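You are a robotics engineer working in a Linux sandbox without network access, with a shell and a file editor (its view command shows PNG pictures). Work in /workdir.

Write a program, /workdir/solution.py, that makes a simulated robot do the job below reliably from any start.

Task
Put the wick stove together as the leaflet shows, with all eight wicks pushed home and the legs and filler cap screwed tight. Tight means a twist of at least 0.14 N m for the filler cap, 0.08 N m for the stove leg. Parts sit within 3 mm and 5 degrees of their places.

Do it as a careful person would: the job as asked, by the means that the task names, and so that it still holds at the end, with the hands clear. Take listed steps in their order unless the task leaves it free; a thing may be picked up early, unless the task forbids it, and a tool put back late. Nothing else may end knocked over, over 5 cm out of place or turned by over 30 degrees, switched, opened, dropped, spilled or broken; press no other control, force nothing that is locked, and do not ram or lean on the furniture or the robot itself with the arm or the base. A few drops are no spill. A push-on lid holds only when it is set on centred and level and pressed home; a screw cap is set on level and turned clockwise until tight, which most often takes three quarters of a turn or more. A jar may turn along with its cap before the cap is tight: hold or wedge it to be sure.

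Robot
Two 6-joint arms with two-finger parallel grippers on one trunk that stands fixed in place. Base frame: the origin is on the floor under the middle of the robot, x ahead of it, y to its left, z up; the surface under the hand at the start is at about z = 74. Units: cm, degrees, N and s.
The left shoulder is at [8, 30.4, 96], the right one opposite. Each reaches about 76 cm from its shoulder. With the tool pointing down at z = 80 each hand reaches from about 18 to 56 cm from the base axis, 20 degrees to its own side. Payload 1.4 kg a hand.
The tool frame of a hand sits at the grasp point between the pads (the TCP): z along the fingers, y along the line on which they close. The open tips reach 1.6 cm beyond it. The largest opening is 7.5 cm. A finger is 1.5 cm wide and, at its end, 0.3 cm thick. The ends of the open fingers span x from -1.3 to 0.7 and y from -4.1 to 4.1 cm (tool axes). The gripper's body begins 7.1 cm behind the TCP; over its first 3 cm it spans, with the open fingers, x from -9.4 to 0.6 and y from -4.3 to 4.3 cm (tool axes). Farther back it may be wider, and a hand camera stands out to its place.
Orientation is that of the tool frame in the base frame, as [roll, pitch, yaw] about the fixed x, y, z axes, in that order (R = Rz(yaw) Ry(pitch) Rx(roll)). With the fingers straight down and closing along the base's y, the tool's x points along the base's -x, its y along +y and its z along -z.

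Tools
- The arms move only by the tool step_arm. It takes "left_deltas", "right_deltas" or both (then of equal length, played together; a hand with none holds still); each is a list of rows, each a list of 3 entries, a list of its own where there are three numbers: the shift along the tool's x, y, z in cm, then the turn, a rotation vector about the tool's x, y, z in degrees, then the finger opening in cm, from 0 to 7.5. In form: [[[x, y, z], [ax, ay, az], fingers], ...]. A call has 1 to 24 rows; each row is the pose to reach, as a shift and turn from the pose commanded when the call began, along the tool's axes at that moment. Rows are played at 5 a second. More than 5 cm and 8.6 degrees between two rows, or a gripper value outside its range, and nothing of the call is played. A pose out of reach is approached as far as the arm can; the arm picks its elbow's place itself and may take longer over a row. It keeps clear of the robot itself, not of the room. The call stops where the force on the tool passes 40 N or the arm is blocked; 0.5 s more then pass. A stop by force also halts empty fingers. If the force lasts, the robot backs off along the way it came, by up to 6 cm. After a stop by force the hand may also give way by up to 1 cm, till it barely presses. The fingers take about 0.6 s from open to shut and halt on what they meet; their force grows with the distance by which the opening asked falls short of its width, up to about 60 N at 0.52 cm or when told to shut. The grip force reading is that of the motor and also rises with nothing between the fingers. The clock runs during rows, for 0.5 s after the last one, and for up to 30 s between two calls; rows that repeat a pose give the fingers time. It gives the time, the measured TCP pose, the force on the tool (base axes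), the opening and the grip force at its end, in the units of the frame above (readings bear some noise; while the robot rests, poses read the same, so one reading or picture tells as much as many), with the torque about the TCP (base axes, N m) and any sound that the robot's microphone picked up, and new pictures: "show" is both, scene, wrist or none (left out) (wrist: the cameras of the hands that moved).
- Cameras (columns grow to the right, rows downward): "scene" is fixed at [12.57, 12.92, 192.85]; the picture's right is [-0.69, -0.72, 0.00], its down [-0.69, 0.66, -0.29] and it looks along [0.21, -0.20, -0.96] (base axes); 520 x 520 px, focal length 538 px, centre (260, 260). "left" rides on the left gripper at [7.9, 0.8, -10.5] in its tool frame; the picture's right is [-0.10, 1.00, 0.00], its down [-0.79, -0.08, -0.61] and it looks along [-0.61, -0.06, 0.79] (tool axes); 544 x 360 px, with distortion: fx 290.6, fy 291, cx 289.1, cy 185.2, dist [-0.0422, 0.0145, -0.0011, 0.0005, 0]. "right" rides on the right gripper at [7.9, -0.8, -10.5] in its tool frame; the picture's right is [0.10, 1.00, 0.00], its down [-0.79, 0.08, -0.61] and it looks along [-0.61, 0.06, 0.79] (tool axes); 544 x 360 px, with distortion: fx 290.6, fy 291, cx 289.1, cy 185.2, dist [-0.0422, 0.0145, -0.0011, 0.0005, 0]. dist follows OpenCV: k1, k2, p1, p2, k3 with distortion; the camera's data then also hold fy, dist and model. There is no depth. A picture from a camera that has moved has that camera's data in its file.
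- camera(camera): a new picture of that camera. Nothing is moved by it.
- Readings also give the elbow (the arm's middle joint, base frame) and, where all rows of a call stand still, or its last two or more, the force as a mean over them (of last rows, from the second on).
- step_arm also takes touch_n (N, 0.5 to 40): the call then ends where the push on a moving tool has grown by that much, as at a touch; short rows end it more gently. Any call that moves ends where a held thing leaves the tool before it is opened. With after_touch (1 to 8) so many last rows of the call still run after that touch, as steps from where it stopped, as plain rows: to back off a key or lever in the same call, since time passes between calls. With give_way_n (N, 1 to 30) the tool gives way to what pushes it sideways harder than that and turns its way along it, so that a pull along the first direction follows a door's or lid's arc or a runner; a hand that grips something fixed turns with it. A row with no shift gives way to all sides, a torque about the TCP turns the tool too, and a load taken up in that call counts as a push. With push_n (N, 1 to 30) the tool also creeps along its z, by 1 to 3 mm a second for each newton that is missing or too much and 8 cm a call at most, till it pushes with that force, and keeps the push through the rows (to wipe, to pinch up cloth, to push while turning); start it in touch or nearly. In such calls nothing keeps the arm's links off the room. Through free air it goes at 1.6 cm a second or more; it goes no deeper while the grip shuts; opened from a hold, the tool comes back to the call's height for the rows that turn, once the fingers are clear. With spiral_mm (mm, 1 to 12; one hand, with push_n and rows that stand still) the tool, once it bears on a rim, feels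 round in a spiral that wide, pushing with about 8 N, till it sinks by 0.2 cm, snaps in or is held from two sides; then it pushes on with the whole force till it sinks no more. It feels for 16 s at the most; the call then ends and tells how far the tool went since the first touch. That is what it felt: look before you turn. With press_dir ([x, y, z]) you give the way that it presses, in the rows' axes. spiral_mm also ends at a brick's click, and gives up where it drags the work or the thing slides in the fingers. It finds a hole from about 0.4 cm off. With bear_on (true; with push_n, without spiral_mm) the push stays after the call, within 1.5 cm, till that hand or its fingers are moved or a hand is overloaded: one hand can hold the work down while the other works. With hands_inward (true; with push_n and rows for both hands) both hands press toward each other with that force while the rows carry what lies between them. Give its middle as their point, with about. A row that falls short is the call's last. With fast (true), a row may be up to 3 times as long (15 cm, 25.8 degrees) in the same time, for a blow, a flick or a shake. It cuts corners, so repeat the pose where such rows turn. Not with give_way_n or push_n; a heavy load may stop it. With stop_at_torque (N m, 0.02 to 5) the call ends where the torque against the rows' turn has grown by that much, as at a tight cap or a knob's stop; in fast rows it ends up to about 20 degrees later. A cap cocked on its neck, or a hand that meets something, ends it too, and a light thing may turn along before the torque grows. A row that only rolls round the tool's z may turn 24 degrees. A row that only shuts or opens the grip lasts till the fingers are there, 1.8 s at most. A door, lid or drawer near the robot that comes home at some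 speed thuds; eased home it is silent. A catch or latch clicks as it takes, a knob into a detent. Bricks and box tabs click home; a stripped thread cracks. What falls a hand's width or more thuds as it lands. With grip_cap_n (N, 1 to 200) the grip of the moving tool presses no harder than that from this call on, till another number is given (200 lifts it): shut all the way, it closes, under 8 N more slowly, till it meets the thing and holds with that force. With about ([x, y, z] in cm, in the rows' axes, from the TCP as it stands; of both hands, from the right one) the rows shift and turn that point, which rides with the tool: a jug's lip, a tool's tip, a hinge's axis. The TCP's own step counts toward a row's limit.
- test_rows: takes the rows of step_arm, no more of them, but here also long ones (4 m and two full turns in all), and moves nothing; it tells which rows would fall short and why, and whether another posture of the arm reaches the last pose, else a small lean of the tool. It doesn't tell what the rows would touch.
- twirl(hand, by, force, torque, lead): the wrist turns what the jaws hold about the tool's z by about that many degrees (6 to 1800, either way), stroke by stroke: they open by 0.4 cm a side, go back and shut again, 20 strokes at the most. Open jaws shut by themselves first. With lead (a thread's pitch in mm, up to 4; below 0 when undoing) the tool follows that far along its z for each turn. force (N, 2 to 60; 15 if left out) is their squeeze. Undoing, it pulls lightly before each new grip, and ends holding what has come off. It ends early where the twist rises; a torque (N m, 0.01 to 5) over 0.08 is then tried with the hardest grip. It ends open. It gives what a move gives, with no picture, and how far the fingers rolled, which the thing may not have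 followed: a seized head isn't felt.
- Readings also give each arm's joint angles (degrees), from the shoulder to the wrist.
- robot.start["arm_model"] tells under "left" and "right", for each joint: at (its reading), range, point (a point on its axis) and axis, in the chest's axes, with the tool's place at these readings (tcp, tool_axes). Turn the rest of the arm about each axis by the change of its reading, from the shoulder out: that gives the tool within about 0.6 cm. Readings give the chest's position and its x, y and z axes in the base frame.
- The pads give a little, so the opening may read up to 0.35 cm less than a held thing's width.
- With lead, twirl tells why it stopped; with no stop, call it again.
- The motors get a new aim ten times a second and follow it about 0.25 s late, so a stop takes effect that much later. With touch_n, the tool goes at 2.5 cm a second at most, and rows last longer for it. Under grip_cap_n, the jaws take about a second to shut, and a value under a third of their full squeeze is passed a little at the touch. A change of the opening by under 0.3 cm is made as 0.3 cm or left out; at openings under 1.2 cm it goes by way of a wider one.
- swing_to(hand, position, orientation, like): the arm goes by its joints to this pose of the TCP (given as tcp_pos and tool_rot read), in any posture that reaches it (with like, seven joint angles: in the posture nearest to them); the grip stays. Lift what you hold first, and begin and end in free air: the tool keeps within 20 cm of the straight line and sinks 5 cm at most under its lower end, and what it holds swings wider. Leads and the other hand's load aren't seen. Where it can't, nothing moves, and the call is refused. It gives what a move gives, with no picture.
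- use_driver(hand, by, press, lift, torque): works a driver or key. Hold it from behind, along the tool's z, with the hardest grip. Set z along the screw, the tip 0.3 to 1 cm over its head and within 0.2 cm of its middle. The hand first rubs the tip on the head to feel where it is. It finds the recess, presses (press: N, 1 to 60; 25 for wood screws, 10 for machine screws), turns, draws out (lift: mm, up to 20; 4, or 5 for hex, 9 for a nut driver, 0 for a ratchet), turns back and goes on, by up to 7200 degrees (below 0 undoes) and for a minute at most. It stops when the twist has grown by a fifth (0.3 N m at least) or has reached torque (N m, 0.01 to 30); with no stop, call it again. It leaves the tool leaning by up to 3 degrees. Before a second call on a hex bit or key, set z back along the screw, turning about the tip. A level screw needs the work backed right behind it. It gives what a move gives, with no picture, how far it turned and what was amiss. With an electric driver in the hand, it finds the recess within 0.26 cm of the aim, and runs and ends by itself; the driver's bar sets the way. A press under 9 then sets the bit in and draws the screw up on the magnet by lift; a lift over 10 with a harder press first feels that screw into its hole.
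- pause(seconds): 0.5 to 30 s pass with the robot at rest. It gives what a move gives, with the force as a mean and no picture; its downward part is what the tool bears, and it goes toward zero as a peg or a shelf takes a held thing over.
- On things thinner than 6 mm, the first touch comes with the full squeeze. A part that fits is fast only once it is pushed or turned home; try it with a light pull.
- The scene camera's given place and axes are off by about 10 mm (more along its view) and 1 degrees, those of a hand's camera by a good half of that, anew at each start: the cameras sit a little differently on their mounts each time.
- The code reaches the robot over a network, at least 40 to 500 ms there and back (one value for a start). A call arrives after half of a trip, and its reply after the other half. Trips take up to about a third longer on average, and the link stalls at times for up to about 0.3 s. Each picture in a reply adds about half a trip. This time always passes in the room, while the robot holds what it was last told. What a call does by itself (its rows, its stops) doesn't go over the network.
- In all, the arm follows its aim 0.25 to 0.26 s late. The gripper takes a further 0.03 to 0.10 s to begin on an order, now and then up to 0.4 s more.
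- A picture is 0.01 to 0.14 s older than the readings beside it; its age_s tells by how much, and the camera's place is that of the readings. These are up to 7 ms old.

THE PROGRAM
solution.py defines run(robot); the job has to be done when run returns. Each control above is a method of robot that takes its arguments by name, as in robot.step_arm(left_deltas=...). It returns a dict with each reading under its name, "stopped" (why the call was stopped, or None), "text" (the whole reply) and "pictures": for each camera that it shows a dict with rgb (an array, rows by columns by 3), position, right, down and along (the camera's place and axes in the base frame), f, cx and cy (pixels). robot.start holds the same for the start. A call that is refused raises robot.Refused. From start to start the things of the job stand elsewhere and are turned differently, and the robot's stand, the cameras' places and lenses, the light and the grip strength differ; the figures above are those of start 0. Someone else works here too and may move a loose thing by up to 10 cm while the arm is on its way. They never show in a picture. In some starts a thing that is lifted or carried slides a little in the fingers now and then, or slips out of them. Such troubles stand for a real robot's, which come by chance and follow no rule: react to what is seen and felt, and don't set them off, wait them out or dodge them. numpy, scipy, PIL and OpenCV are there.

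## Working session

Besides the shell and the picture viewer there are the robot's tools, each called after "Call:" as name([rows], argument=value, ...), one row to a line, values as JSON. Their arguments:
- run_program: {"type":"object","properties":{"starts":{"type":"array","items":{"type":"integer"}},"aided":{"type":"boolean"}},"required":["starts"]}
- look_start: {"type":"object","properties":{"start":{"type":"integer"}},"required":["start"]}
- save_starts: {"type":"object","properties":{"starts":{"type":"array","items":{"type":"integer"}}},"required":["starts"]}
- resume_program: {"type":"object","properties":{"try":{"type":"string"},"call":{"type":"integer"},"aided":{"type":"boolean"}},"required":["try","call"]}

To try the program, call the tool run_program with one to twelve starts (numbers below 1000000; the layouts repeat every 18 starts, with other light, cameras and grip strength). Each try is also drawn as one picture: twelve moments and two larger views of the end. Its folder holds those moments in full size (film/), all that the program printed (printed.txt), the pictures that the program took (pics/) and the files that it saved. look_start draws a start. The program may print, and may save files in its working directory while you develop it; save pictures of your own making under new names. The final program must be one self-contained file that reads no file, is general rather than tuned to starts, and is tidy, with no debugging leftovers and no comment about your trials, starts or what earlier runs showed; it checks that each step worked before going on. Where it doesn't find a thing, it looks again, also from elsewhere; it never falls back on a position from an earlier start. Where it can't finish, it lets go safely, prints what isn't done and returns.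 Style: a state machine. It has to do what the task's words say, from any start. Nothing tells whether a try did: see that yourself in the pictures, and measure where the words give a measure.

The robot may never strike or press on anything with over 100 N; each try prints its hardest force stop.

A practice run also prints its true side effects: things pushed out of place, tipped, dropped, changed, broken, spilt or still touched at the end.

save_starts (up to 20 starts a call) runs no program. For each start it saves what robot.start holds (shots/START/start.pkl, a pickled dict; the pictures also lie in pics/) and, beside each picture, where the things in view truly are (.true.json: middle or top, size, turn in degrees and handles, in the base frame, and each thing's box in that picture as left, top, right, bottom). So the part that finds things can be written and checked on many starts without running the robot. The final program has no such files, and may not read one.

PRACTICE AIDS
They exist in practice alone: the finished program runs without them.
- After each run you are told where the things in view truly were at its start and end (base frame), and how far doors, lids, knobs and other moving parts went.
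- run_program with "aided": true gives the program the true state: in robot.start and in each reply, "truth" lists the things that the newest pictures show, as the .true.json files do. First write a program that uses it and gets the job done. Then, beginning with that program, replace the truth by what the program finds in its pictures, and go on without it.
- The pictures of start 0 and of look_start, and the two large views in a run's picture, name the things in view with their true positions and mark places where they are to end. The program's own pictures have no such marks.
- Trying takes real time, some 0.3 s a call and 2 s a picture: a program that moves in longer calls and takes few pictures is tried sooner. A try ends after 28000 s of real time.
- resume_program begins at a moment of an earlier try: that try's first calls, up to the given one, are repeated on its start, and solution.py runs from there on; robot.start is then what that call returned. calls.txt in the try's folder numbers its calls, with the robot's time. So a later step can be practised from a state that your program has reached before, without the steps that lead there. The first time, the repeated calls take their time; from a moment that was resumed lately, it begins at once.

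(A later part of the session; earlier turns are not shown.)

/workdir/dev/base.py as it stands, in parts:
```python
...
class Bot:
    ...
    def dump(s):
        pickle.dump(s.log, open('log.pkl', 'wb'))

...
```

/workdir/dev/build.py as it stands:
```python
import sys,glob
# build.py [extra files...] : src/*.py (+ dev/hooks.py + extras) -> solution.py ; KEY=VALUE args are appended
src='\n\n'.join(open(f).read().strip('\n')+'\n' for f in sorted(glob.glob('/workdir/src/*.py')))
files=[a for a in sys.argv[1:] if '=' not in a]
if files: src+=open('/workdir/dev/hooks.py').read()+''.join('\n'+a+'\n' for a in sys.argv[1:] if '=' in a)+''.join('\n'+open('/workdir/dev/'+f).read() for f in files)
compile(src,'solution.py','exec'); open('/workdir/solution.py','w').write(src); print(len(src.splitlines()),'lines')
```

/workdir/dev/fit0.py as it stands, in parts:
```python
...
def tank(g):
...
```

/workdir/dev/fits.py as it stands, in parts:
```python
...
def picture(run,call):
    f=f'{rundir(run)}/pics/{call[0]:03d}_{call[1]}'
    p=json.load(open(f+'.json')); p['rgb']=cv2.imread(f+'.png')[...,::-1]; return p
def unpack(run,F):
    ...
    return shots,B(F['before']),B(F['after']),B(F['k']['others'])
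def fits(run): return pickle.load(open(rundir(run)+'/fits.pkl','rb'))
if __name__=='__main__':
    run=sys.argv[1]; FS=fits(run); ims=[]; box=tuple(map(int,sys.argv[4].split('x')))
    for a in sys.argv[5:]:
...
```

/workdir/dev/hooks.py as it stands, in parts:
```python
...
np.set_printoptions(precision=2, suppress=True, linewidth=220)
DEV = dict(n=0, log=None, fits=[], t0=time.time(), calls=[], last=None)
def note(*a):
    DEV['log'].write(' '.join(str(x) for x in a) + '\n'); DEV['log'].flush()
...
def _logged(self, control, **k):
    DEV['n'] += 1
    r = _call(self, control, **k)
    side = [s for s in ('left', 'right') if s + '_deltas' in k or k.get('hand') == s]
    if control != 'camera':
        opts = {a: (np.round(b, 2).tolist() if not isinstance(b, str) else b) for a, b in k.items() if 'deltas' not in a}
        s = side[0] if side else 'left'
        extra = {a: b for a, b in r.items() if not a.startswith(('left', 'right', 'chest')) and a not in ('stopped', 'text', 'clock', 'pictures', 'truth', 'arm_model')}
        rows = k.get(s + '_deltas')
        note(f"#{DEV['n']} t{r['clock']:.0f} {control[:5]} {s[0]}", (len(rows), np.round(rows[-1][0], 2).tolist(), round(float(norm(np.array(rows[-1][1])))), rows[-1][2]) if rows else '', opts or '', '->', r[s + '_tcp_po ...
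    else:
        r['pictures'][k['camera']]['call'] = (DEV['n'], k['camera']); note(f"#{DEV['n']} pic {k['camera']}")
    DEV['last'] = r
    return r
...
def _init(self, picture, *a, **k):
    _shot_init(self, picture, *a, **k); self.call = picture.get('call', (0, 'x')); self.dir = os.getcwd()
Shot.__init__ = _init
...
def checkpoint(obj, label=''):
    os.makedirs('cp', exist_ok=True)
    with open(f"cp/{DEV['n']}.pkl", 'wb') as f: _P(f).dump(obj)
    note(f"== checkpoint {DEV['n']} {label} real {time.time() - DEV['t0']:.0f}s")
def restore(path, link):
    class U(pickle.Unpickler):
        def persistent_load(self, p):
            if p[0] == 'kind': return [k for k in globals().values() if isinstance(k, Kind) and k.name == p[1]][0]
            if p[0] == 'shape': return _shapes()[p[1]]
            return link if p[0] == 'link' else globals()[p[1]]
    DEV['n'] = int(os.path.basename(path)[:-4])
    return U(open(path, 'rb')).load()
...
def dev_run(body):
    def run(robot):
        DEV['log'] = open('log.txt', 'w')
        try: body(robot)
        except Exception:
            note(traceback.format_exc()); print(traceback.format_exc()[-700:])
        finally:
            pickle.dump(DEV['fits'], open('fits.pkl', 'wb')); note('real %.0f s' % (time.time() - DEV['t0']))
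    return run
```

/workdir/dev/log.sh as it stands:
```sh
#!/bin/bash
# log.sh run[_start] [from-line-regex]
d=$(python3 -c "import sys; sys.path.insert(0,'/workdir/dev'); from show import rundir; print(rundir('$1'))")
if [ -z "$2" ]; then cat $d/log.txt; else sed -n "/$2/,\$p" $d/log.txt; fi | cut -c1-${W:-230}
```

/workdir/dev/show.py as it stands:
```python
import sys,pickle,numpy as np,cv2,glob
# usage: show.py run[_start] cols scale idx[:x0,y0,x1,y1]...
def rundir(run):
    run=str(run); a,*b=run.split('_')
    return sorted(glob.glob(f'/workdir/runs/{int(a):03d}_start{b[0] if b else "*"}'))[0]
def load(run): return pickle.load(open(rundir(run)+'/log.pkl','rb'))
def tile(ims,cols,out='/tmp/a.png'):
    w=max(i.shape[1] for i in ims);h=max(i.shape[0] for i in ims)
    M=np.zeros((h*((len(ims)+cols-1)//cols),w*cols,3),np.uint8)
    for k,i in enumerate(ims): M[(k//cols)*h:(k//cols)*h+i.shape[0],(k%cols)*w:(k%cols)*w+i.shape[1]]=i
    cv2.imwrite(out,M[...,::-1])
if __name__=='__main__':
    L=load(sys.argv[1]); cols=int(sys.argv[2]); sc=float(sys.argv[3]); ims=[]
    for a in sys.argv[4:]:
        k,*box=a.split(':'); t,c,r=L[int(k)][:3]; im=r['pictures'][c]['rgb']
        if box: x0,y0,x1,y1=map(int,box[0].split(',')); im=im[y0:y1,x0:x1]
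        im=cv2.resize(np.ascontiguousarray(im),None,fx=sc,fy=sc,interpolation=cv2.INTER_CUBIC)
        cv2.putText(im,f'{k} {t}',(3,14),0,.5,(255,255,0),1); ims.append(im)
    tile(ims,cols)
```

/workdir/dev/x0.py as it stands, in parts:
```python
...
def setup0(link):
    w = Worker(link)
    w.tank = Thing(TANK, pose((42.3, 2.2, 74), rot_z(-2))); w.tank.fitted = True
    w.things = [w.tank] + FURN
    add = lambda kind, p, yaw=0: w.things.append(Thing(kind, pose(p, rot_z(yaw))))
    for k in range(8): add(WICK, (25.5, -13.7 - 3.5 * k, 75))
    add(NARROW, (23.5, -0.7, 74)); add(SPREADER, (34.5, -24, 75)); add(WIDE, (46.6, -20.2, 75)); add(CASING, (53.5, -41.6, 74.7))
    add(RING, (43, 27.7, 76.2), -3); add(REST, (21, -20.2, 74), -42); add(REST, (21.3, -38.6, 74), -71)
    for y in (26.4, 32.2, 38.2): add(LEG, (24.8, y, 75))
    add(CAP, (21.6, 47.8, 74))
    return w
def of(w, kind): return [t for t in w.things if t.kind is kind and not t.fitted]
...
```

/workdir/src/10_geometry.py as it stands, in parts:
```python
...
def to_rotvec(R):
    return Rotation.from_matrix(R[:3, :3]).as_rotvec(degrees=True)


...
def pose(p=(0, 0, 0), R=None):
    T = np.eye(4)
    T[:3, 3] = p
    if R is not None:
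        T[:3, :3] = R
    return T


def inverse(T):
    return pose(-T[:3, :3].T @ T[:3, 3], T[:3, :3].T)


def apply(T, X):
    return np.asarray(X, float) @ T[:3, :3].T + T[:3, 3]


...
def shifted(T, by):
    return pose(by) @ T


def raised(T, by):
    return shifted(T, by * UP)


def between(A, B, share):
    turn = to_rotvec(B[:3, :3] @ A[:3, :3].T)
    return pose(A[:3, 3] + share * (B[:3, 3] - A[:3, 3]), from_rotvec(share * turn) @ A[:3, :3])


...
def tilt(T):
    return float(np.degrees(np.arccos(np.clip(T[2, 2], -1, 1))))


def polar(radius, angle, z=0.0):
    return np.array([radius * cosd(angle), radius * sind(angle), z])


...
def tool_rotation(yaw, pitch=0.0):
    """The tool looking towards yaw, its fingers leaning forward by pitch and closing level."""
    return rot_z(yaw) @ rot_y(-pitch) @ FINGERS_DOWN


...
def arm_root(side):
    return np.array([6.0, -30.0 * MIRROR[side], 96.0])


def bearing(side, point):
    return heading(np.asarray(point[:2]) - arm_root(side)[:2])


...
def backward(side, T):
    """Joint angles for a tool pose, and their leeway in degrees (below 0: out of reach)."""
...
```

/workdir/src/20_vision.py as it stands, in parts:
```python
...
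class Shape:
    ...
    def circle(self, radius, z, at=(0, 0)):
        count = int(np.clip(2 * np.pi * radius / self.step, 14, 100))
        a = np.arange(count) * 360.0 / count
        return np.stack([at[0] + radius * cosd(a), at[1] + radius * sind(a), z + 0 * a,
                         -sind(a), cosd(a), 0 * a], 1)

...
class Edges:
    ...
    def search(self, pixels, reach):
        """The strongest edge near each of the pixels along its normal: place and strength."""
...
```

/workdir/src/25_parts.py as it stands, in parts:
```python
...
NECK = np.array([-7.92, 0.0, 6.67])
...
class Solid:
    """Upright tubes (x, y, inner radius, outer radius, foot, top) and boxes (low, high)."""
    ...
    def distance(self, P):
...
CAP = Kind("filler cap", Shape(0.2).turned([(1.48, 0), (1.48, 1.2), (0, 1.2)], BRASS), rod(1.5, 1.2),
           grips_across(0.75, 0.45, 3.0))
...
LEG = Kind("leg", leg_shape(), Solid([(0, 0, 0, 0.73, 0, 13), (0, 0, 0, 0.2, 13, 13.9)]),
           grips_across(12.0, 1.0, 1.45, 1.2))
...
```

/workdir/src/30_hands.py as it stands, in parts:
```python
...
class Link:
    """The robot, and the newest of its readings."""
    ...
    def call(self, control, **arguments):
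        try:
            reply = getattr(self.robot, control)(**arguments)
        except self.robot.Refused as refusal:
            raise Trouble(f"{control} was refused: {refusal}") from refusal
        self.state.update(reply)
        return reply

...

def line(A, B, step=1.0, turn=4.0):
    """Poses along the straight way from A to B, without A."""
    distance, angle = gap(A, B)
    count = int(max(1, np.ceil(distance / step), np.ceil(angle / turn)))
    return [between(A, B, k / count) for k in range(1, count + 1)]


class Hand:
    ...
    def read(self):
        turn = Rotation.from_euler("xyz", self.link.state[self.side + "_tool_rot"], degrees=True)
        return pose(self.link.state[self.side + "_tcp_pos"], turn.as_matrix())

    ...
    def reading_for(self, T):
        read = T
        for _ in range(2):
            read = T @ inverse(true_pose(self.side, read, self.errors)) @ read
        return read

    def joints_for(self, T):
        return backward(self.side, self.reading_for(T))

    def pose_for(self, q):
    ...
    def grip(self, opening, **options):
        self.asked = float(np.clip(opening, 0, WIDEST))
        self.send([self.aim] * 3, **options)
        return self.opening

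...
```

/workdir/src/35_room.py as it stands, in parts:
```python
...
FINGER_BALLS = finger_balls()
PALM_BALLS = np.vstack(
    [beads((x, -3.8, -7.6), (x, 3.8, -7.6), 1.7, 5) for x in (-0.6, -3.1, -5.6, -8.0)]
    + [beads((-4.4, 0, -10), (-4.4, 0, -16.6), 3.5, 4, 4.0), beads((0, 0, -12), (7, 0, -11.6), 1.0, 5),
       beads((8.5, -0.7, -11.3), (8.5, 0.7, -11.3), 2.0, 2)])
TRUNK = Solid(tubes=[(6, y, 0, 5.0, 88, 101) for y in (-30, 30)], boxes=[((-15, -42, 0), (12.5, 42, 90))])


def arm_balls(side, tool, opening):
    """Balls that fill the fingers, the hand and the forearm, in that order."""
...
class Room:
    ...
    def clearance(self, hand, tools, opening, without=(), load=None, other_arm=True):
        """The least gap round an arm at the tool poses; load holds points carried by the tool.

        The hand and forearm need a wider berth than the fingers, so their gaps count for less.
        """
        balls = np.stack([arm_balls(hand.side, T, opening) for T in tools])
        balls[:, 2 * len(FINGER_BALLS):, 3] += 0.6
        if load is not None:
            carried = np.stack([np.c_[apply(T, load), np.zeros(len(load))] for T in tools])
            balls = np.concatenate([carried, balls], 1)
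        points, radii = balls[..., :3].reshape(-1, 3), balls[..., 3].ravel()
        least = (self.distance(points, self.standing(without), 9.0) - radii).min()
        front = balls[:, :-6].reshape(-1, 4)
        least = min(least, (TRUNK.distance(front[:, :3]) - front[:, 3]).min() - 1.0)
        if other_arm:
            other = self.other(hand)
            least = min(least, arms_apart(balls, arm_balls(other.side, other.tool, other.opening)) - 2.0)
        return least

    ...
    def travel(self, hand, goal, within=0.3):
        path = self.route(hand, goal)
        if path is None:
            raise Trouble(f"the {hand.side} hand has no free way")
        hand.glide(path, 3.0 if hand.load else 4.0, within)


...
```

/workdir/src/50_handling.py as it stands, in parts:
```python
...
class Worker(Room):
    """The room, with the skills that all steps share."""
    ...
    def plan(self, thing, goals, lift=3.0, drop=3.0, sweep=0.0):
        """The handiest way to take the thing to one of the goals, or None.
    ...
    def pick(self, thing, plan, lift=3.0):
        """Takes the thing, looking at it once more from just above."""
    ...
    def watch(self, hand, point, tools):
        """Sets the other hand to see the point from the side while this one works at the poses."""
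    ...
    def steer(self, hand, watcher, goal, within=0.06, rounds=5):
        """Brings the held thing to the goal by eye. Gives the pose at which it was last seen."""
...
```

View /workdir/runs/007_start0/film.png

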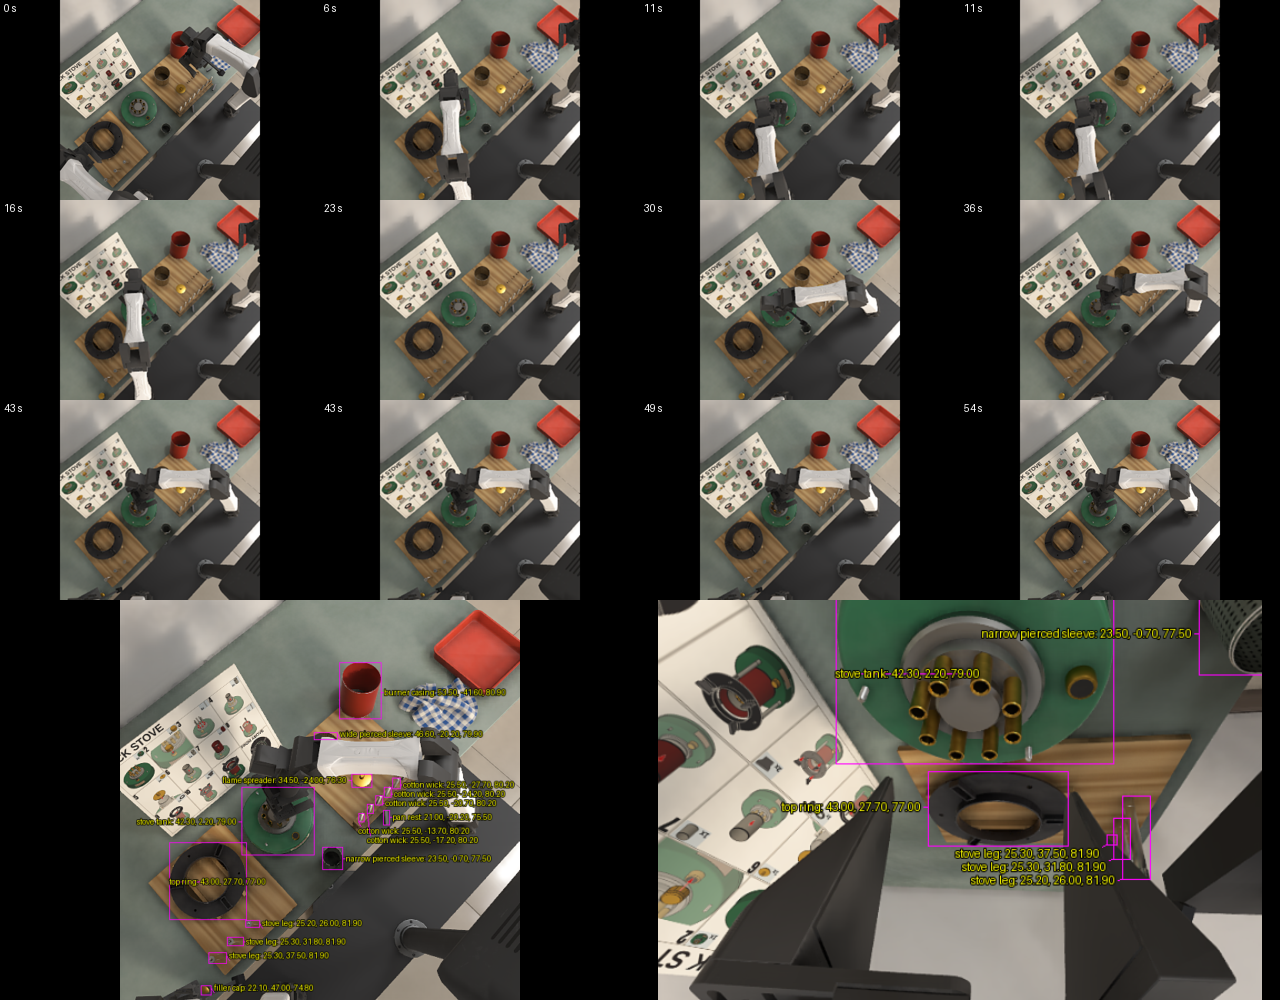

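```bash
cd /workdir; python3 - <<'EOF'
import re
s=open('dev/hooks.py').read()
s=s.replace("r['pictures'][k['camera']]['call'] = (DEV['n'], k['camera'])","r['pictures'][k['camera']]['call'] = (DEV['n'], k['camera'], DEV['pics']); DEV['pics'] += 1")
s=s.replace("calls=[], last=None)","calls=[], last=None, pics=0)")
s=s.replace("pickle.dump(DEV['fits'], open('fits.pkl', 'wb'))","pickle.dump((DEV['fits'], DEV['pics']), open('fits.pkl', 'wb'))")
s=s.replace("self.call = picture.get('call', (0, 'x'))","self.call = picture.get('call', (0, 'x', -1))")
open('dev/hooks.py','w').write(s)
s=open('dev/fits.py').read()
s=s.replace("""    f=f'{rundir(run)}/pics/{call[0]:03d}_{call[1]}'
""","""    F=sorted(glob.glob(rundir(run)+'/pics/*.png'),key=lambda f:int(os.path.basename(f).split('_')[0])); f=F[call[2]-NP[run]][:-4]
""")
s=s.replace("def fits(run): return pickle.load(open(rundir(run)+'/fits.pkl','rb'))","NP={}\ndef fits(run):\n    F,NP[run]=pickle.load(open(rundir(run)+'/fits.pkl','rb')); return F")
open('dev/fits.py','w').write(s)
EOF
cat > dev/x2.py <<'EOF'
def body(robot):
    link = Link(robot); w = Worker(link)
    for hand in w.hands[:1]:
        for b in (47, 0, -45):
          for pitch, yaw in ((0, 0), (20, 0), (0, 80), (20, 80), (40, 0)):
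            for z in (76, 87):
                P = [pose(arm_root(hand.side) * (1, 1, 0) + polar(r, b, z), tool_rotation(b + yaw, pitch)) for r in range(36, 10, -2)]
                rows = [[(inverse(hand.read) @ T)[:3, 3].tolist(), to_rotvec(inverse(hand.read) @ T).tolist(), 7.5] for T in P]
                r = robot.test_rows(left_deltas=rows)
                note(b, pitch, yaw, z, [round(backward(hand.side, T)[0][2]) for T in P]); note('    ', r['text'][:420])
    note(r)
run = dev_run(body)
EOF
python3 dev/build.py x2.py
```

```text
1324 lines
```

Call:
run_program(starts=[0], aided=true)

```text
start 0: the program ran to its end; ended at 11 s after 30 calls; force stops 0; side effects: none; picture: runs/008_start0/film.png
truly, at the start (base frame, cm): stove tank middle [42.3, 2.2, 79.0], turned -92.0 degrees; cotton wick middle [25.5, -13.7, 80.2], turned -90.0 degrees; cotton wick middle [25.5, -17.2, 80.2], turned -90.0 degrees; cotton wick middle [25.5, -20.7, 80.2], turned -90.0 degrees; cotton wick middle [25.5, -24.2, 80.2], turned -90.0 degrees; cotton wick middle [25.5, -27.7, 80.2], turned -90.0 degrees; cotton wick middle [25.5, -31.2, 80.2], turned -90.0 degrees; cotton wick middle [25.5, -34.7, 80.2], turned -90.0 degrees; cotton wick middle [25.5, -38.2, 80.2], turned -90.0 degrees; narrow pierced sleeve middle [23.5, -0.7, 77.5], turned 111.0 degrees; flame spreader middle [34.5, -24.0, 76.3], turned -90.0 degrees; wide pierced sleeve middle [46.6, -20.2, 79.9], turned -171.0 degrees; burner casing middle [53.5, -41.6, 80.9], turned -56.0 degrees; top ring middle [43.0, 27.7, 77.0], turned -93.0 degrees; pan rest middle [21.0, -20.2, 75.5], turned -42.0 degrees; pan rest middle [21.3, -38.6, 75.5], turned -71.0 degrees
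truly, at the end (base frame, cm): stove tank middle [42.3, 2.2, 79.0], turned -92.0 degrees; cotton wick middle [25.5, -13.7, 80.2], turned -90.0 degrees; cotton wick middle [25.5, -17.2, 80.2], turned -90.0 degrees; cotton wick middle [25.5, -20.7, 80.2], turned -90.0 degrees; cotton wick middle [25.5, -24.2, 80.2], turned -90.0 degrees; cotton wick middle [25.5, -27.7, 80.2], turned -90.0 degrees; cotton wick middle [25.5, -31.2, 80.2], turned -90.0 degrees; cotton wick middle [25.5, -34.7, 80.2], turned -90.0 degrees; cotton wick middle [25.5, -38.2, 80.2], turned -90.0 degrees; narrow pierced sleeve middle [23.5, -0.7, 77.5], turned 111.0 degrees; flame spreader middle [34.5, -24.0, 76.3], turned -90.0 degrees; wide pierced sleeve middle [46.6, -20.2, 79.9], turned -171.0 degrees; burner casing middle [53.5, -41.6, 80.9], turned -56.0 degrees; top ring middle [43.0, 27.7, 77.0], turned -93.0 degrees; pan rest middle [21.0, -20.2, 75.5], turned -42.0 degrees; pan rest middle [21.3, -38.6, 75.5], turned -71.0 degrees
```

```bash
cd /workdir; W=330 dev/log.sh 8 | head -24
```

```text
47 0 0 76 [97, 103, 109, 115, 121, 126, 131, 137, 141, 146, 151, 156, 160]
     left hand would fall short: row 11, 12, 13 (row 11: the arm would meet the robot's body; short by 1.4 cm and 0.0 degrees; no clear posture reaches the last pose from here)
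47 0 0 87 [88, 94, 100, 106, 112, 117, 122, 126, 131, 135, 139, 143, 146]
     left hand would fall short: row 11, 12, 13 (row 11: the arm would meet the robot's body; short by 0.4 cm and 0.0 degrees; no clear posture reaches the last pose from here)
47 20 0 76 [122, 128, 133, 138, 143, 147, 152, 157, 161, 166, 170, 174, 178]
     left hand would fall short: row 4, 5, 6, 7, 8, 9, 10, 11, 12, 13 (row 4: the arm would meet the robot's body; short by 0.4 cm and 0.0 degrees; no clear posture reaches the last pose from here)
47 20 0 87 [113, 118, 123, 127, 132, 136, 140, 144, 147, 150, 153, 155, 157]
     left hand would fall short: row 9, 10, 11, 12, 13 (row 9: the arm would meet the robot's body; short by 0.6 cm and 0.0 degrees; no clear posture reaches the last pose from here)
47 0 80 76 [108, 114, 119, 125, 130, 135, 140, 144, 149, 154, 158, 162, 167]
     left hand would fall short: row 8, 9, 10, 11, 12, 13 (row 8: the arm would meet the robot's body; short by 0.9 cm and 0.0 degrees; no clear posture reaches the last pose from here)
47 0 80 87 [99, 104, 110, 115, 120, 125, 129, 133, 137, 141, 145, 148, 151]
     left hand would fall short: row 9, 10, 11, 12, 13 (row 9: the arm would meet the robot's body; short by 0.6 cm and 0.0 degrees; no clear posture reaches the last pose from here)
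47 20 80 76 [112, 118, 123, 129, 134, 139, 143, 148, 153, 157, 162, 166, 170]
     left hand would fall short: row 8, 9, 10, 11, 12, 13 (row 8: the arm would meet the robot's body; short by 0.9 cm and 0.0 degrees; no clear posture reaches the last pose from here)
47 20 80 87 [103, 108, 114, 119, 123, 128, 132, 136, 140, 143, 147, 150, 152]
     left hand would fall short: row 9, 10, 11, 12, 13 (row 9: the arm would meet the robot's body; short by 0.6 cm and 0.0 degrees; no clear posture reaches the last pose from here)
47 40 0 76 [143, 148, 153, 158, 162, 167, 172, 176, 181, 185, 189, 193, 189]
     left hand would fall short: row 4, 5, 6, 7, 8, 9, 10, 11, 12, 13 (row 4: the arm would meet the robot's body; short by 2.3 cm and 0.0 degrees; no clear posture reaches the last pose from here)
47 40 0 87 [136, 140, 144, 148, 152, 155, 158, 161, 163, 165, 166, 166, 166]
     left hand would fall short: row 9, 10, 11, 12, 13 (row 9: the arm would meet the robot's body; short by 1.1 cm and 0.0 degrees; no clear posture reaches the last pose from here)
0 0 0 76 [97, 103, 109, 115, 121, 126, 131, 137, 141, 146, 151, 156, 160]
     left hand would fall short: row 12, 13 (row 12: the arm would meet the robot's body; short by 0.8 cm and 0.0 degrees; no clear posture reaches the last pose from here; it does with the tool turned by [-11.0, 11.0, 0.0] degrees about the base axes)
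0 0 0 87 [88, 94, 100, 106, 112, 117, 122, 126, 131, 135, 139, 143, 146]
     left hand would fall short: row 11, 12, 13 (row 11: the arm would meet the robot's body; short by 0.4 cm and 0.0 degrees; no clear posture reaches the last pose from here; it does with the tool turned by [-21.0, 21.0, 0.0] degrees about the base axes)
```

```bash
cd /workdir; python3 - <<'EOF'
import re
L=open('runs/008_start0/log.txt').read().split('\n')
for a,b in zip(L[0:60:2],L[1:60:2]):
    m=re.search(r'row (\d+): ([^;]*); short by ([\d.]+)',b)
    hd=a.split('[')[0]; el=eval('['+a.split('[')[1])
    if m:
        k=int(m[1]); r=36-2*(k-1)+float(m[3]); print(hd,'rmin %.1f'%r,'elbow',el[k-2:k],m[2][-12:])
    else: print(hd,b[:80])
EOF
tail -3 runs/008_start0/log.txt | cut -c1-700
```

```text
47 0 0 76  rmin 17.4 elbow [146, 151] robot's body
47 0 0 87  rmin 16.4 elbow [135, 139] robot's body
47 20 0 76  rmin 30.4 elbow [133, 138] robot's body
47 20 0 87  rmin 20.6 elbow [144, 147] robot's body
47 0 80 76  rmin 22.9 elbow [140, 144] robot's body
47 0 80 87  rmin 20.6 elbow [133, 137] robot's body
47 20 80 76  rmin 22.9 elbow [143, 148] robot's body
47 20 80 87  rmin 20.6 elbow [136, 140] robot's body
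47 40 0 76  rmin 32.3 elbow [153, 158] robot's body
47 40 0 87  rmin 21.1 elbow [161, 163] robot's body
0 0 0 76  rmin 14.8 elbow [151, 156] robot's body
0 0 0 87  rmin 16.4 elbow [135, 139] robot's body
0 20 0 76  rmin 24.2 elbow [152, 157] robot's body
0 20 0 87  rmin 20.6 elbow [144, 147] robot's body
0 0 80 76  rmin 16.7 elbow [154, 158] robot's body
0 0 80 87  rmin 14.5 elbow [145, 148] robot's body
0 20 80 76  rmin 17.1 elbow [157, 162] robot's body
0 20 80 87  rmin 14.5 elbow [147, 150] robot's body
0 40 0 76  rmin 26.0 elbow [167, 172] robot's body
0 40 0 87  rmin 20.6 elbow [161, 163] robot's body
-45 0 0 76  rmin 21.8 elbow [137, 141] robot's body
-45 0 0 87  rmin 19.5 elbow [131, 135] robot's body
-45 20 0 76  rmin 28.5 elbow [138, 143] robot's body
-45 20 0 87  rmin 20.8 elbow [144, 147] robot's body
-45 0 80 76  rmin 20.5 elbow [144, 149] robot's body
-45 0 80 87  rmin 18.9 elbow [137, 141] robot's body
-45 20 80 76  rmin 32.1 elbow [123, 129] robot's body
-45 20 80 87  rmin 18.4 elbow [140, 143] robot's body
-45 40 0 76  rmin 30.4 elbow [153, 158] robot's body
-45 40 0 87  rmin 20.8 elbow [161, 163] robot's body
     left hand would fall short: row 9, 10, 11, 12, 13 (row 9: the arm would meet the robot's body; short by 0.8 cm and 0.0 degrees; no clear posture reaches the last pose from here)
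{'stopped': None, 'text': "left hand would fall short: row 9, 10, 11, 12, 13 (row 9: the arm would meet the robot's body; short by 0.8 cm and 0.0 degrees; no clear posture reaches the last pose from here)", 'left hand would fall short': "row 9, 10, 11, 12, 13 (row 9: the arm would meet the robot's body; short by 0.8 cm and 0.0 degrees; no clear posture reaches the last pose from here)", 'truth': [{'name': 'stove tank', 'centre': [42.3, 2.2, 79.0], 'size': [20.0, 20.0, 10.0], 'yaw': -92.0, 'tilt': 0, 'foot_top_z': [74.0, 84.0]}, {'name': 'cotton wick', 'centre': [25.5, -13.7, 80.2], 'size': [0.8, 0.8, 10.4], 'yaw': -90.0, 'tilt': 0, 'foot_top_z': [75.0, 85.4]}, {'name': 'cotton wick', 'centre
real 10 s
```

```bash
cd /workdir; python3 - <<'EOF'
import cv2,numpy as np
ims=[cv2.imread(f) for f in ['runs/007_start0/pics/028_right.png','runs/007_start0/pics/034_left.png']]
import glob; print(sorted(glob.glob('runs/007_start0/film/*')))
ims+= [cv2.imread(f) for f in sorted(glob.glob('runs/007_start0/film/*.png'))[5:6]]
h=520; M=np.zeros((720,544+520,3),np.uint8); M[:360,:544]=ims[0]; M[360:,:544]=ims[1]; M[:520,544:]=ims[2][:520,:520]; cv2.imwrite('/tmp/a.png',M)
EOF
```

```text
['runs/007_start0/film/00_0s.png', 'runs/007_start0/film/01_6s.png', 'runs/007_start0/film/02_11s.png', 'runs/007_start0/film/03_11s.png', 'runs/007_start0/film/04_16s.png', 'runs/007_start0/film/05_23s.png', 'runs/007_start0/film/06_30s.png', 'runs/007_start0/film/07_36s.png', 'runs/007_start0/film/08_43s.png', 'runs/007_start0/film/09_43s.png', 'runs/007_start0/film/10_49s.png', 'runs/007_start0/film/11_54s.png']Traceback (most recent call last):
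  File "<stdin>", line 5, in <module>
ValueError: could not broadcast input array from shape (400,520,3) into shape (520,520,3)
```

View /tmp/a.png

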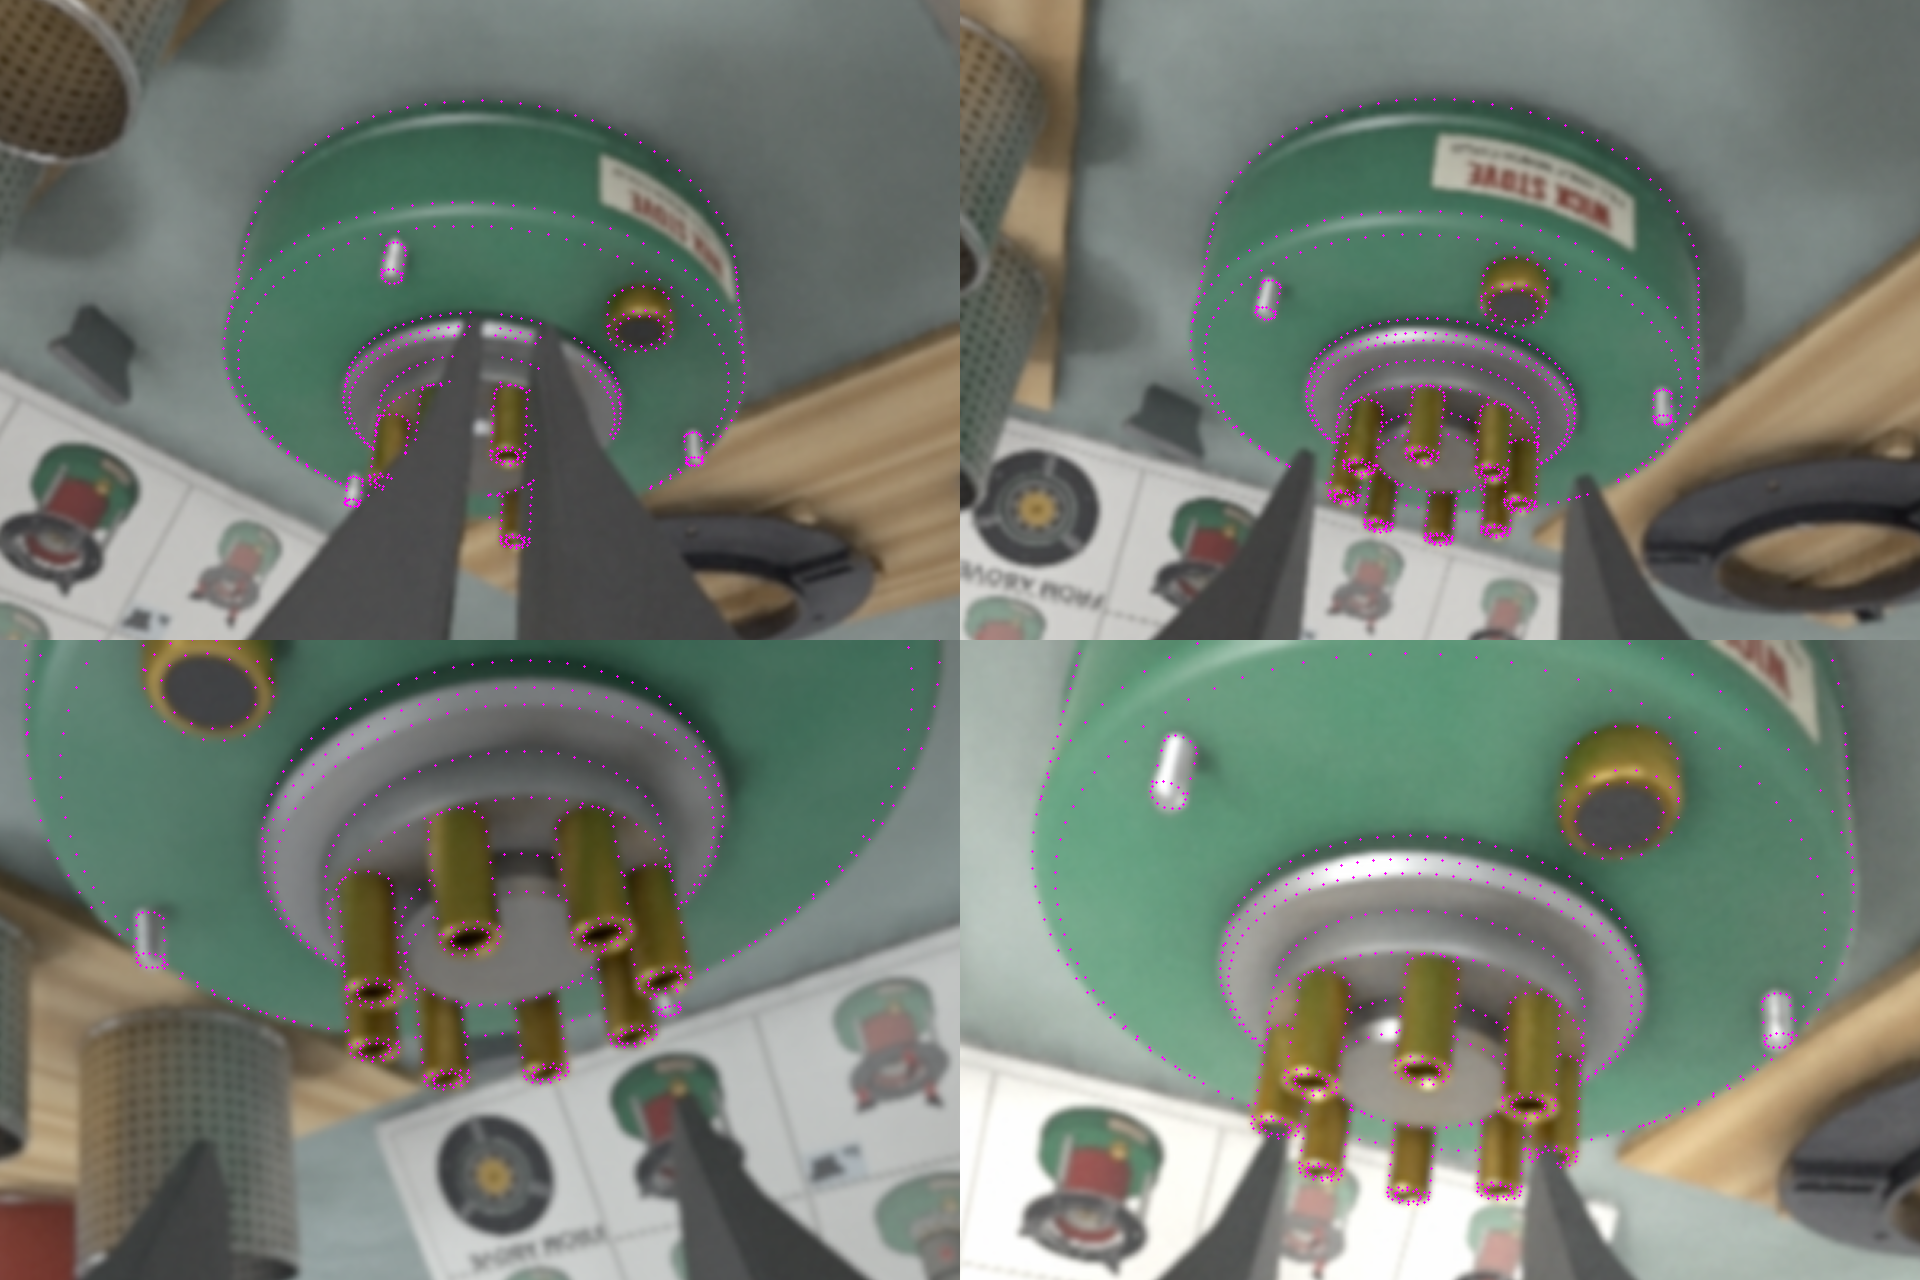

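```bash
cd /workdir; cat > dev/x2.py <<'EOF'
import re
def body(robot):
    link = Link(robot); w = Worker(link); rng = np.random.default_rng(0); out = []
    hand = w.hands[0]
    while len(out) < 260:
        y = rng.uniform(-10, 60); z = rng.choice([rng.uniform(75, 80), rng.uniform(75, 104)])
        R = tool_rotation(bearing('left', (24, y)) + rng.uniform(-110, 110), rng.uniform(0, 55))
        P = [pose((x, y, z), R) for x in range(36, 12, -2)]
        P = [T for T in P if backward('left', T)[1] > 2]
        if len(P) < 7: continue
        P = [between(hand.read, raised(P[0], max(0, 95 - z)), 1.0)] + P
        rows = [[(inverse(hand.read) @ T)[:3, 3].tolist(), to_rotvec(inverse(hand.read) @ T).tolist(), 4.0] for T in P]
        try: r = robot.test_rows(left_deltas=rows)
        except robot.Refused as e: continue
        out.append((P, r['text']))
    pickle.dump(out, open('lim.pkl', 'wb'))
run = dev_run(body)
EOF
python3 dev/build.py x2.py
```

```text
1329 lines
```

Call:
run_program(starts=[0])

```text
start 0: the program ran to its end; ended at 94 s after 260 calls; force stops 0; side effects: none; picture: runs/009_start0/film.png
truly, at the start (base frame, cm): stove tank middle [42.3, 2.2, 79.0], turned -92.0 degrees; cotton wick middle [25.5, -13.7, 80.2], turned -90.0 degrees; cotton wick middle [25.5, -17.2, 80.2], turned -90.0 degrees; cotton wick middle [25.5, -20.7, 80.2], turned -90.0 degrees; cotton wick middle [25.5, -24.2, 80.2], turned -90.0 degrees; cotton wick middle [25.5, -27.7, 80.2], turned -90.0 degrees; cotton wick middle [25.5, -31.2, 80.2], turned -90.0 degrees; cotton wick middle [25.5, -34.7, 80.2], turned -90.0 degrees; cotton wick middle [25.5, -38.2, 80.2], turned -90.0 degrees; narrow pierced sleeve middle [23.5, -0.7, 77.5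], turned 111.0 degrees; flame spreader middle [34.5, -24.0, 76.3], turned -90.0 degrees; wide pierced sleeve middle [46.6, -20.2, 79.9], turned -171.0 degrees; burner casing middle [53.5, -41.6, 80.9], turned -56.0 degrees; top ring middle [43.0, 27.7, 77.0], turned -93.0 degrees; pan rest middle [21.0, -20.2, 75.5], turned -42.0 degrees; pan rest middle [21.3, -38.6, 75.5], turned -71.0 degrees
truly, at the end (base frame, cm): stove tank middle [42.3, 2.2, 79.0], turned -92.0 degrees; cotton wick middle [25.5, -13.7, 80.2], turned -90.0 degrees; cotton wick middle [25.5, -17.2, 80.2], turned -90.0 degrees; cotton wick middle [25.5, -20.7, 80.2], turned -90.0 degrees; cotton wick middle [25.5, -24.2, 80.2], turned -90.0 degrees; cotton wick middle [25.5, -27.7, 80.2], turned -90.0 degrees; cotton wick middle [25.5, -31.2, 80.2], turned -90.0 degrees; cotton wick middle [25.5, -34.7, 80.2], turned -90.0 degrees; cotton wick middle [25.5, -38.2, 80.2], turned -90.0 degrees; narrow pierced sleeve middle [23.5, -0.7, 77.5], turned 111.0 degrees; flame spreader middle [34.5, -24.0, 76.3], turned -90.0 degrees; wide pierced sleeve middle [46.6, -20.2, 79.9], turned -171.0 degrees; burner casing middle [53.5, -41.6, 80.9], turned -56.0 degrees; top ring middle [43.0, 27.7, 77.0], turned -93.0 degrees; pan rest middle [21.0, -20.2, 75.5], turned -42.0 degrees; pan rest middle [21.3, -38.6, 75.5], turned -71.0 degrees
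```

```bash
cd /workdir; cat > /tmp/t.py <<'EOF'
exec(open('/workdir/dev/lib.py').read())
import re,collections
D=pickle.load(open('runs/009_start0/lim.pkl','rb')); B=[];ok=[];c=collections.Counter()
for P,t in D:
    m=re.search(r'\(row (\d+): ([^;]*); short by ([\d.]+) cm and ([\d.]+)',t)
    if not m: c[t[:30]]+=1; ok.append(P[-1]); continue
    c[m[2]]+=1; k=int(m[1])-1
    if 'body' in m[2] and k>=2 and float(m[3])<2.3: B.append(shifted(P[k],(float(m[3]),0,0)))
print(c,len(B))
BB=np.stack([arm_balls('left',T,4.0)[:-7] for T in B]); OK=np.stack([arm_balls('left',T,4.0)[:-7] for T in ok])
def dist(x,BB):
    S=Solid(tubes=[(6,30,0,x[0],x[1],x[2])],boxes=[((-15,-x[5],0),(x[3],x[5],x[4])),((-15,-x[8],0),(x[6],x[8],x[7]))])
    return (S.distance(BB[...,:3].reshape(-1,3)).reshape(BB.shape[:2])-BB[...,3]).min(1)
best=None
rng=np.random.default_rng(0)
for k in range(12):
    x0=np.array([6,85,100,16,80,50,12,95,20.])+rng.normal(size=9)*[1,4,4,1,2,8,2,5,10]*(k>0)
    r=least_squares(lambda x:np.r_[dist(x,BB),np.minimum(dist(x,OK),0)],x0,loss='soft_l1',f_scale=.5,max_nfev=30)
    if best is None or r.cost<best.cost: best=r
print(best.x,best.cost); d=dist(best.x,BB); print(np.percentile(d,[0,5,25,50,75,95,100]), np.sort(dist(best.x,OK))[:8])
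for i in np.argsort(-d)[:12]: print(round(d[i],1),B[i][:3,3],backward('left',B[i])[0])
EOF
python3 /tmp/t.py
```

```text
Counter({"the arm would meet the robot's body": 168, 'every row is in reach': 85, 'joint 4 at its end (1 is at the shoulder)': 7}) 165
[ 6.89 93.   98.87 20.76 76.14 46.19 16.52 86.48 44.22] 34.81285316023086
[-3.1  -1.45 -0.6  -0.    0.51  1.3   1.76] [-0.23 -0.05  0.13  0.39  0.47  0.59  0.63  0.66]
1.8 [20.9  -5.43 86.07] [ 55.3    9.95 137.49 -11.79  53.96 -31.05]
1.5 [20.7  42.09 86.25] [-45.06  -7.87 138.94  45.15  93.    38.42]
1.5 [22.2  24.06 82.49] [ -3.74  -7.47 152.51  41.16  51.28 -99.84]
1.4 [25.4  22.95 77.77] [  17.74    7.93  147.58   28.09   72.75 -101.99]
1.4 [21.6  35.59 83.51] [-17.83 -14.48 150.49  45.88  77.1  -98.38]
1.4 [22.1  25.42 81.29] [   0.77   -3.76  150.41   43.03   61.14 -109.48]
1.4 [20.7  -2.48 86.45] [ 54.46  12.32 122.37  25.32  53.21 -58.73]
1.3 [24.4  22.72 79.86] [ 25.3    0.11 149.12  30.04  79.45 -86.05]
1.3 [22.4   5.26 81.08] [ 56.9   15.38 127.49  26.01  82.2  -34.6 ]
1.3 [19.9   0.66 87.54] [ 64.32  15.31 110.56  43.54  91.58   8.38]
1.3 [25.8  14.99 76.37] [  34.37   19.45  136.84   30.5    72.02 -111.09]
1.2 [20.7  26.18 85.64] [ 29.14 -21.83 150.69  52.4  117.74  92.7 ]
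```

```bash
cd /workdir; cat >> /tmp/t.py <<'EOF'
im=np.full((700,1400,3),255,np.uint8)
names={}
for T,bb in zip(B,BB):
    cam=apply(T,(8.5,0,-11.3)); 
    i=np.argmin(bb[:,0]-bb[:,3]); 
    col=(255,0,0) if i>=2*len(FINGER_BALLS)+len(PALM_BALLS)-2 and i<2*len(FINGER_BALLS)+len(PALM_BALLS) else (0,0,255)
    p=bb[i]
    cv2.circle(im,(int((p[0]-p[3])*20),int((108-p[2])*20)),3,col,-1)
    cv2.circle(im,(700+int((p[0]-p[3])*10),int((62-p[1])*9)),3,col if p[2]>88 else (0,160,0),-1)
for v in range(0,31,5): cv2.line(im,(v*20,0),(v*20,700),(200,200,200)); cv2.putText(im,str(v),(v*20,12),0,.4,(0,0,0))
for v in range(75,108,5): cv2.line(im,(0,(108-v)*20),(690,(108-v)*20),(200,200,200)); cv2.putText(im,str(v),(0,(108-v)*20),0,.4,(0,0,0))
for v in range(-10,61,10): cv2.line(im,(700,(62-v)*9),(1000,(62-v)*9),(200,200,200)); cv2.putText(im,str(v),(700,(62-v)*9),0,.4,(0,0,0))
for v in range(0,31,5): cv2.line(im,(700+v*10,0),(700+v*10,700),(200,200,200))
cv2.imwrite('/tmp/a.png',im[:,:1020,::-1])
EOF
python3 /tmp/t.py >/dev/null
```

```text
(no output)
```

View /tmp/a.png

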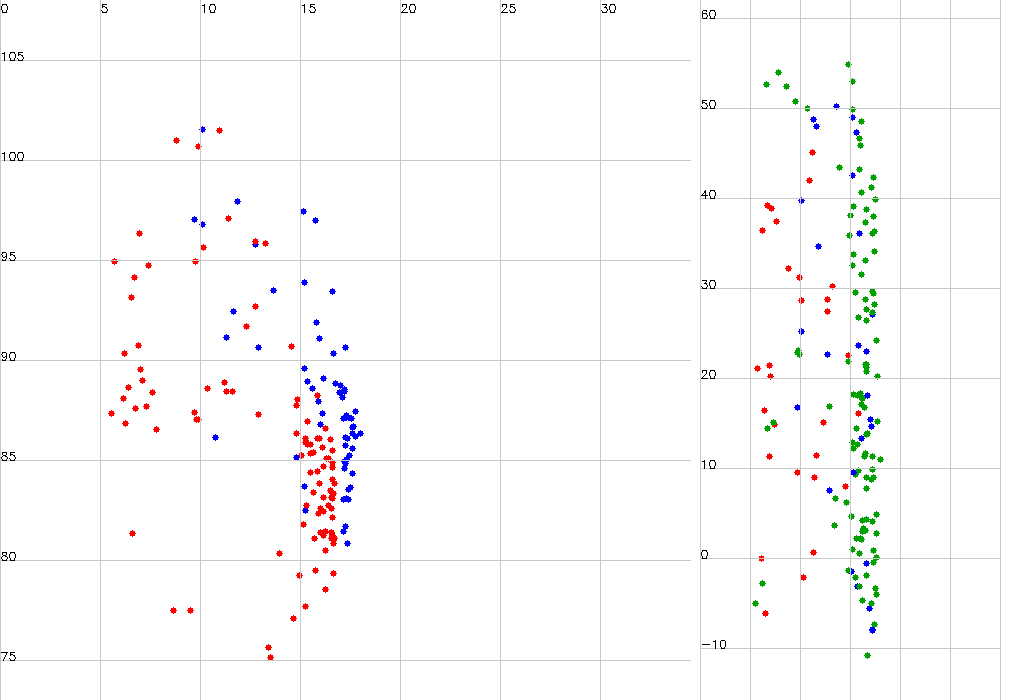

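```bash
cd /workdir; cat > /tmp/t2.py <<'EOF'
exec(open('/tmp/t.py').read().split('BB=')[0])
B=np.array(B); ok=np.array(ok)
def dist(x,TT):
    K=np.array([(x[6],0,x[7],x[8]),(x[9],x[10],x[11],x[12]),(x[9],-x[10],x[11],x[12]),(x[13],x[10],x[11],x[12]),(x[13],-x[10],x[11],x[12]),(-4.4,0,-16.6,x[14]),(0,0,0,x[15])])
    P=np.einsum('nij,kj->nki',TT[:,:3,:3],K[:,:3])+TT[:,None,:3,3]
    S=Solid(tubes=[(6,30,0,x[0],80,x[1])],boxes=[((-15,-x[2],x[5]),(x[3],x[2],x[4]))])
    return (S.distance(P.reshape(-1,3)).reshape(len(TT),-1)-K[:,3]).min(1)
x0=np.array([6,100,46,16,86,78, 8.5,-11.3,3, -.6,3.8,-7.6,3,-8,5,2.])
best=None; rng=np.random.default_rng(0)
for k in range(10):
    r=least_squares(lambda x:np.r_[dist(x,B),np.minimum(dist(x,ok),0),(x-x0)*.1],x0+rng.normal(size=16)*(k>0),loss='soft_l1',f_scale=.5,max_nfev=40)
    if best is None or r.cost<best.cost: best=r
x=best.x.round(1); print(x.tolist(),best.cost); d=dist(x,B); print(np.percentile(d,[0,5,25,50,75,95,100]), np.sort(dist(x,ok))[:8])
EOF
python3 /tmp/t2.py
```

```text
Counter({"the arm would meet the robot's body": 168, 'every row is in reach': 85, 'joint 4 at its end (1 is at the shoulder)': 7}) 165
[7.2, 99.6, 43.8, 17.2, 85.7, 81.8, 6.9, -11.8, 2.3, -1.0, 4.2, -5.7, 1.7, -7.7, 3.6, 3.2] 13.634910492374855
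[-2.2  -0.81 -0.26  0.03  0.26  0.61  1.33] [-1.59 -0.34 -0.28 -0.22 -0.2  -0.19 -0.09  0.05]
```

```bash
cd /workdir; python3 - <<'EOF'
s=open('src/35_room.py').read()
s=s.replace("TRUNK = Solid(tubes=[(6, y, 0, 5.0, 88, 101) for y in (-30, 30)], boxes=[((-15, -42, 0), (12.5, 42, 90))])\n","")
s=s.replace("""        front = balls[:, :-6].reshape(-1, 4)
        least = min(least, (TRUNK.distance(front[:, :3]) - front[:, 3]).min() - 1.0)
""","""        least = min(least, *(trunk_gap(T) for T in tools))
""")
open('src/35_room.py','w').write(s)
s=open('src/30_hands.py').read()
s=s.replace('''def line(A, B''','''TRUNK = Solid([(6, y, 0, 7.2, 80, 99.6) for y in (-30, 30)], [((-15, -43.8, 81.8), (17.2, 43.8, 85.7))])
HAND_CORNERS = np.array([(6.9, 0, -11.8, 2.3), (-4.4, 0, -16.6, 3.6), (0, 0, 0, 3.2)]
                        + [(x, y, -5.7, 1.7) for x in (-1.0, -7.7) for y in (-4.2, 4.2)])


def trunk_gap(T):
    """How far a hand at this pose is from where the robot guards its own trunk."""
    if T[0, 3] > 40:
        return 9.0
    return (TRUNK.distance(apply(T, HAND_CORNERS[:, :3])) - HAND_CORNERS[:, 3]).min()


def line(A, B''')
s=s.replace("""        return backward(self.side, self.reading_for(T))
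""","""        read = self.reading_for(T)
        q, leeway = backward(self.side, read)
        return q, min(leeway, 4 * trunk_gap(read))
""")
open('src/30_hands.py','w').write(s)
s=open('dev/x0.py').read()
s=s.replace("for y in (26.4, 32.2, 38.2): add(LEG, (24.8, y, 75))","for y in (26.2, 32, 37.7): add(LEG, (25.5, y, 75))").replace("(21.6, 47.8, 74)","(22, 47.3, 74)")
open('dev/x0.py','w').write(s)
EOF
cat > dev/x1.py <<'EOF'
def body(robot):
    link = Link(robot)
    w = restore('/workdir/runs/007_start0/cp/22.pkl', link)
    cap = of(w, CAP)[0]
    goal = w.tank.T @ pose(NECK * (1, 1, 0) + (0, 0, 6.0))
    t = time.time(); plan = w.plan(cap, [goal], sweep=60); note('plan', time.time() - t, plan.hand.side, plan.grip.pitch)
    w.pick(cap, plan)
    checkpoint(w, 'cap picked')
    hand = plan.hand
    above = raised(plan.goal, 1.5) @ inverse(hand.hold)
    watcher = w.watch(hand, goal[:3, 3], [above, raised(above, 4)])
    w.travel(hand, above)
    seen = w.steer(hand, watcher, raised(plan.goal, 1.3))
    note('seen', (inverse(goal) @ seen)[:3, 3], tilt(seen))
    checkpoint(w, 'cap above')
run = dev_run(body)
EOF
python3 dev/build.py x0.py x1.py
```

```text
1385 lines
```

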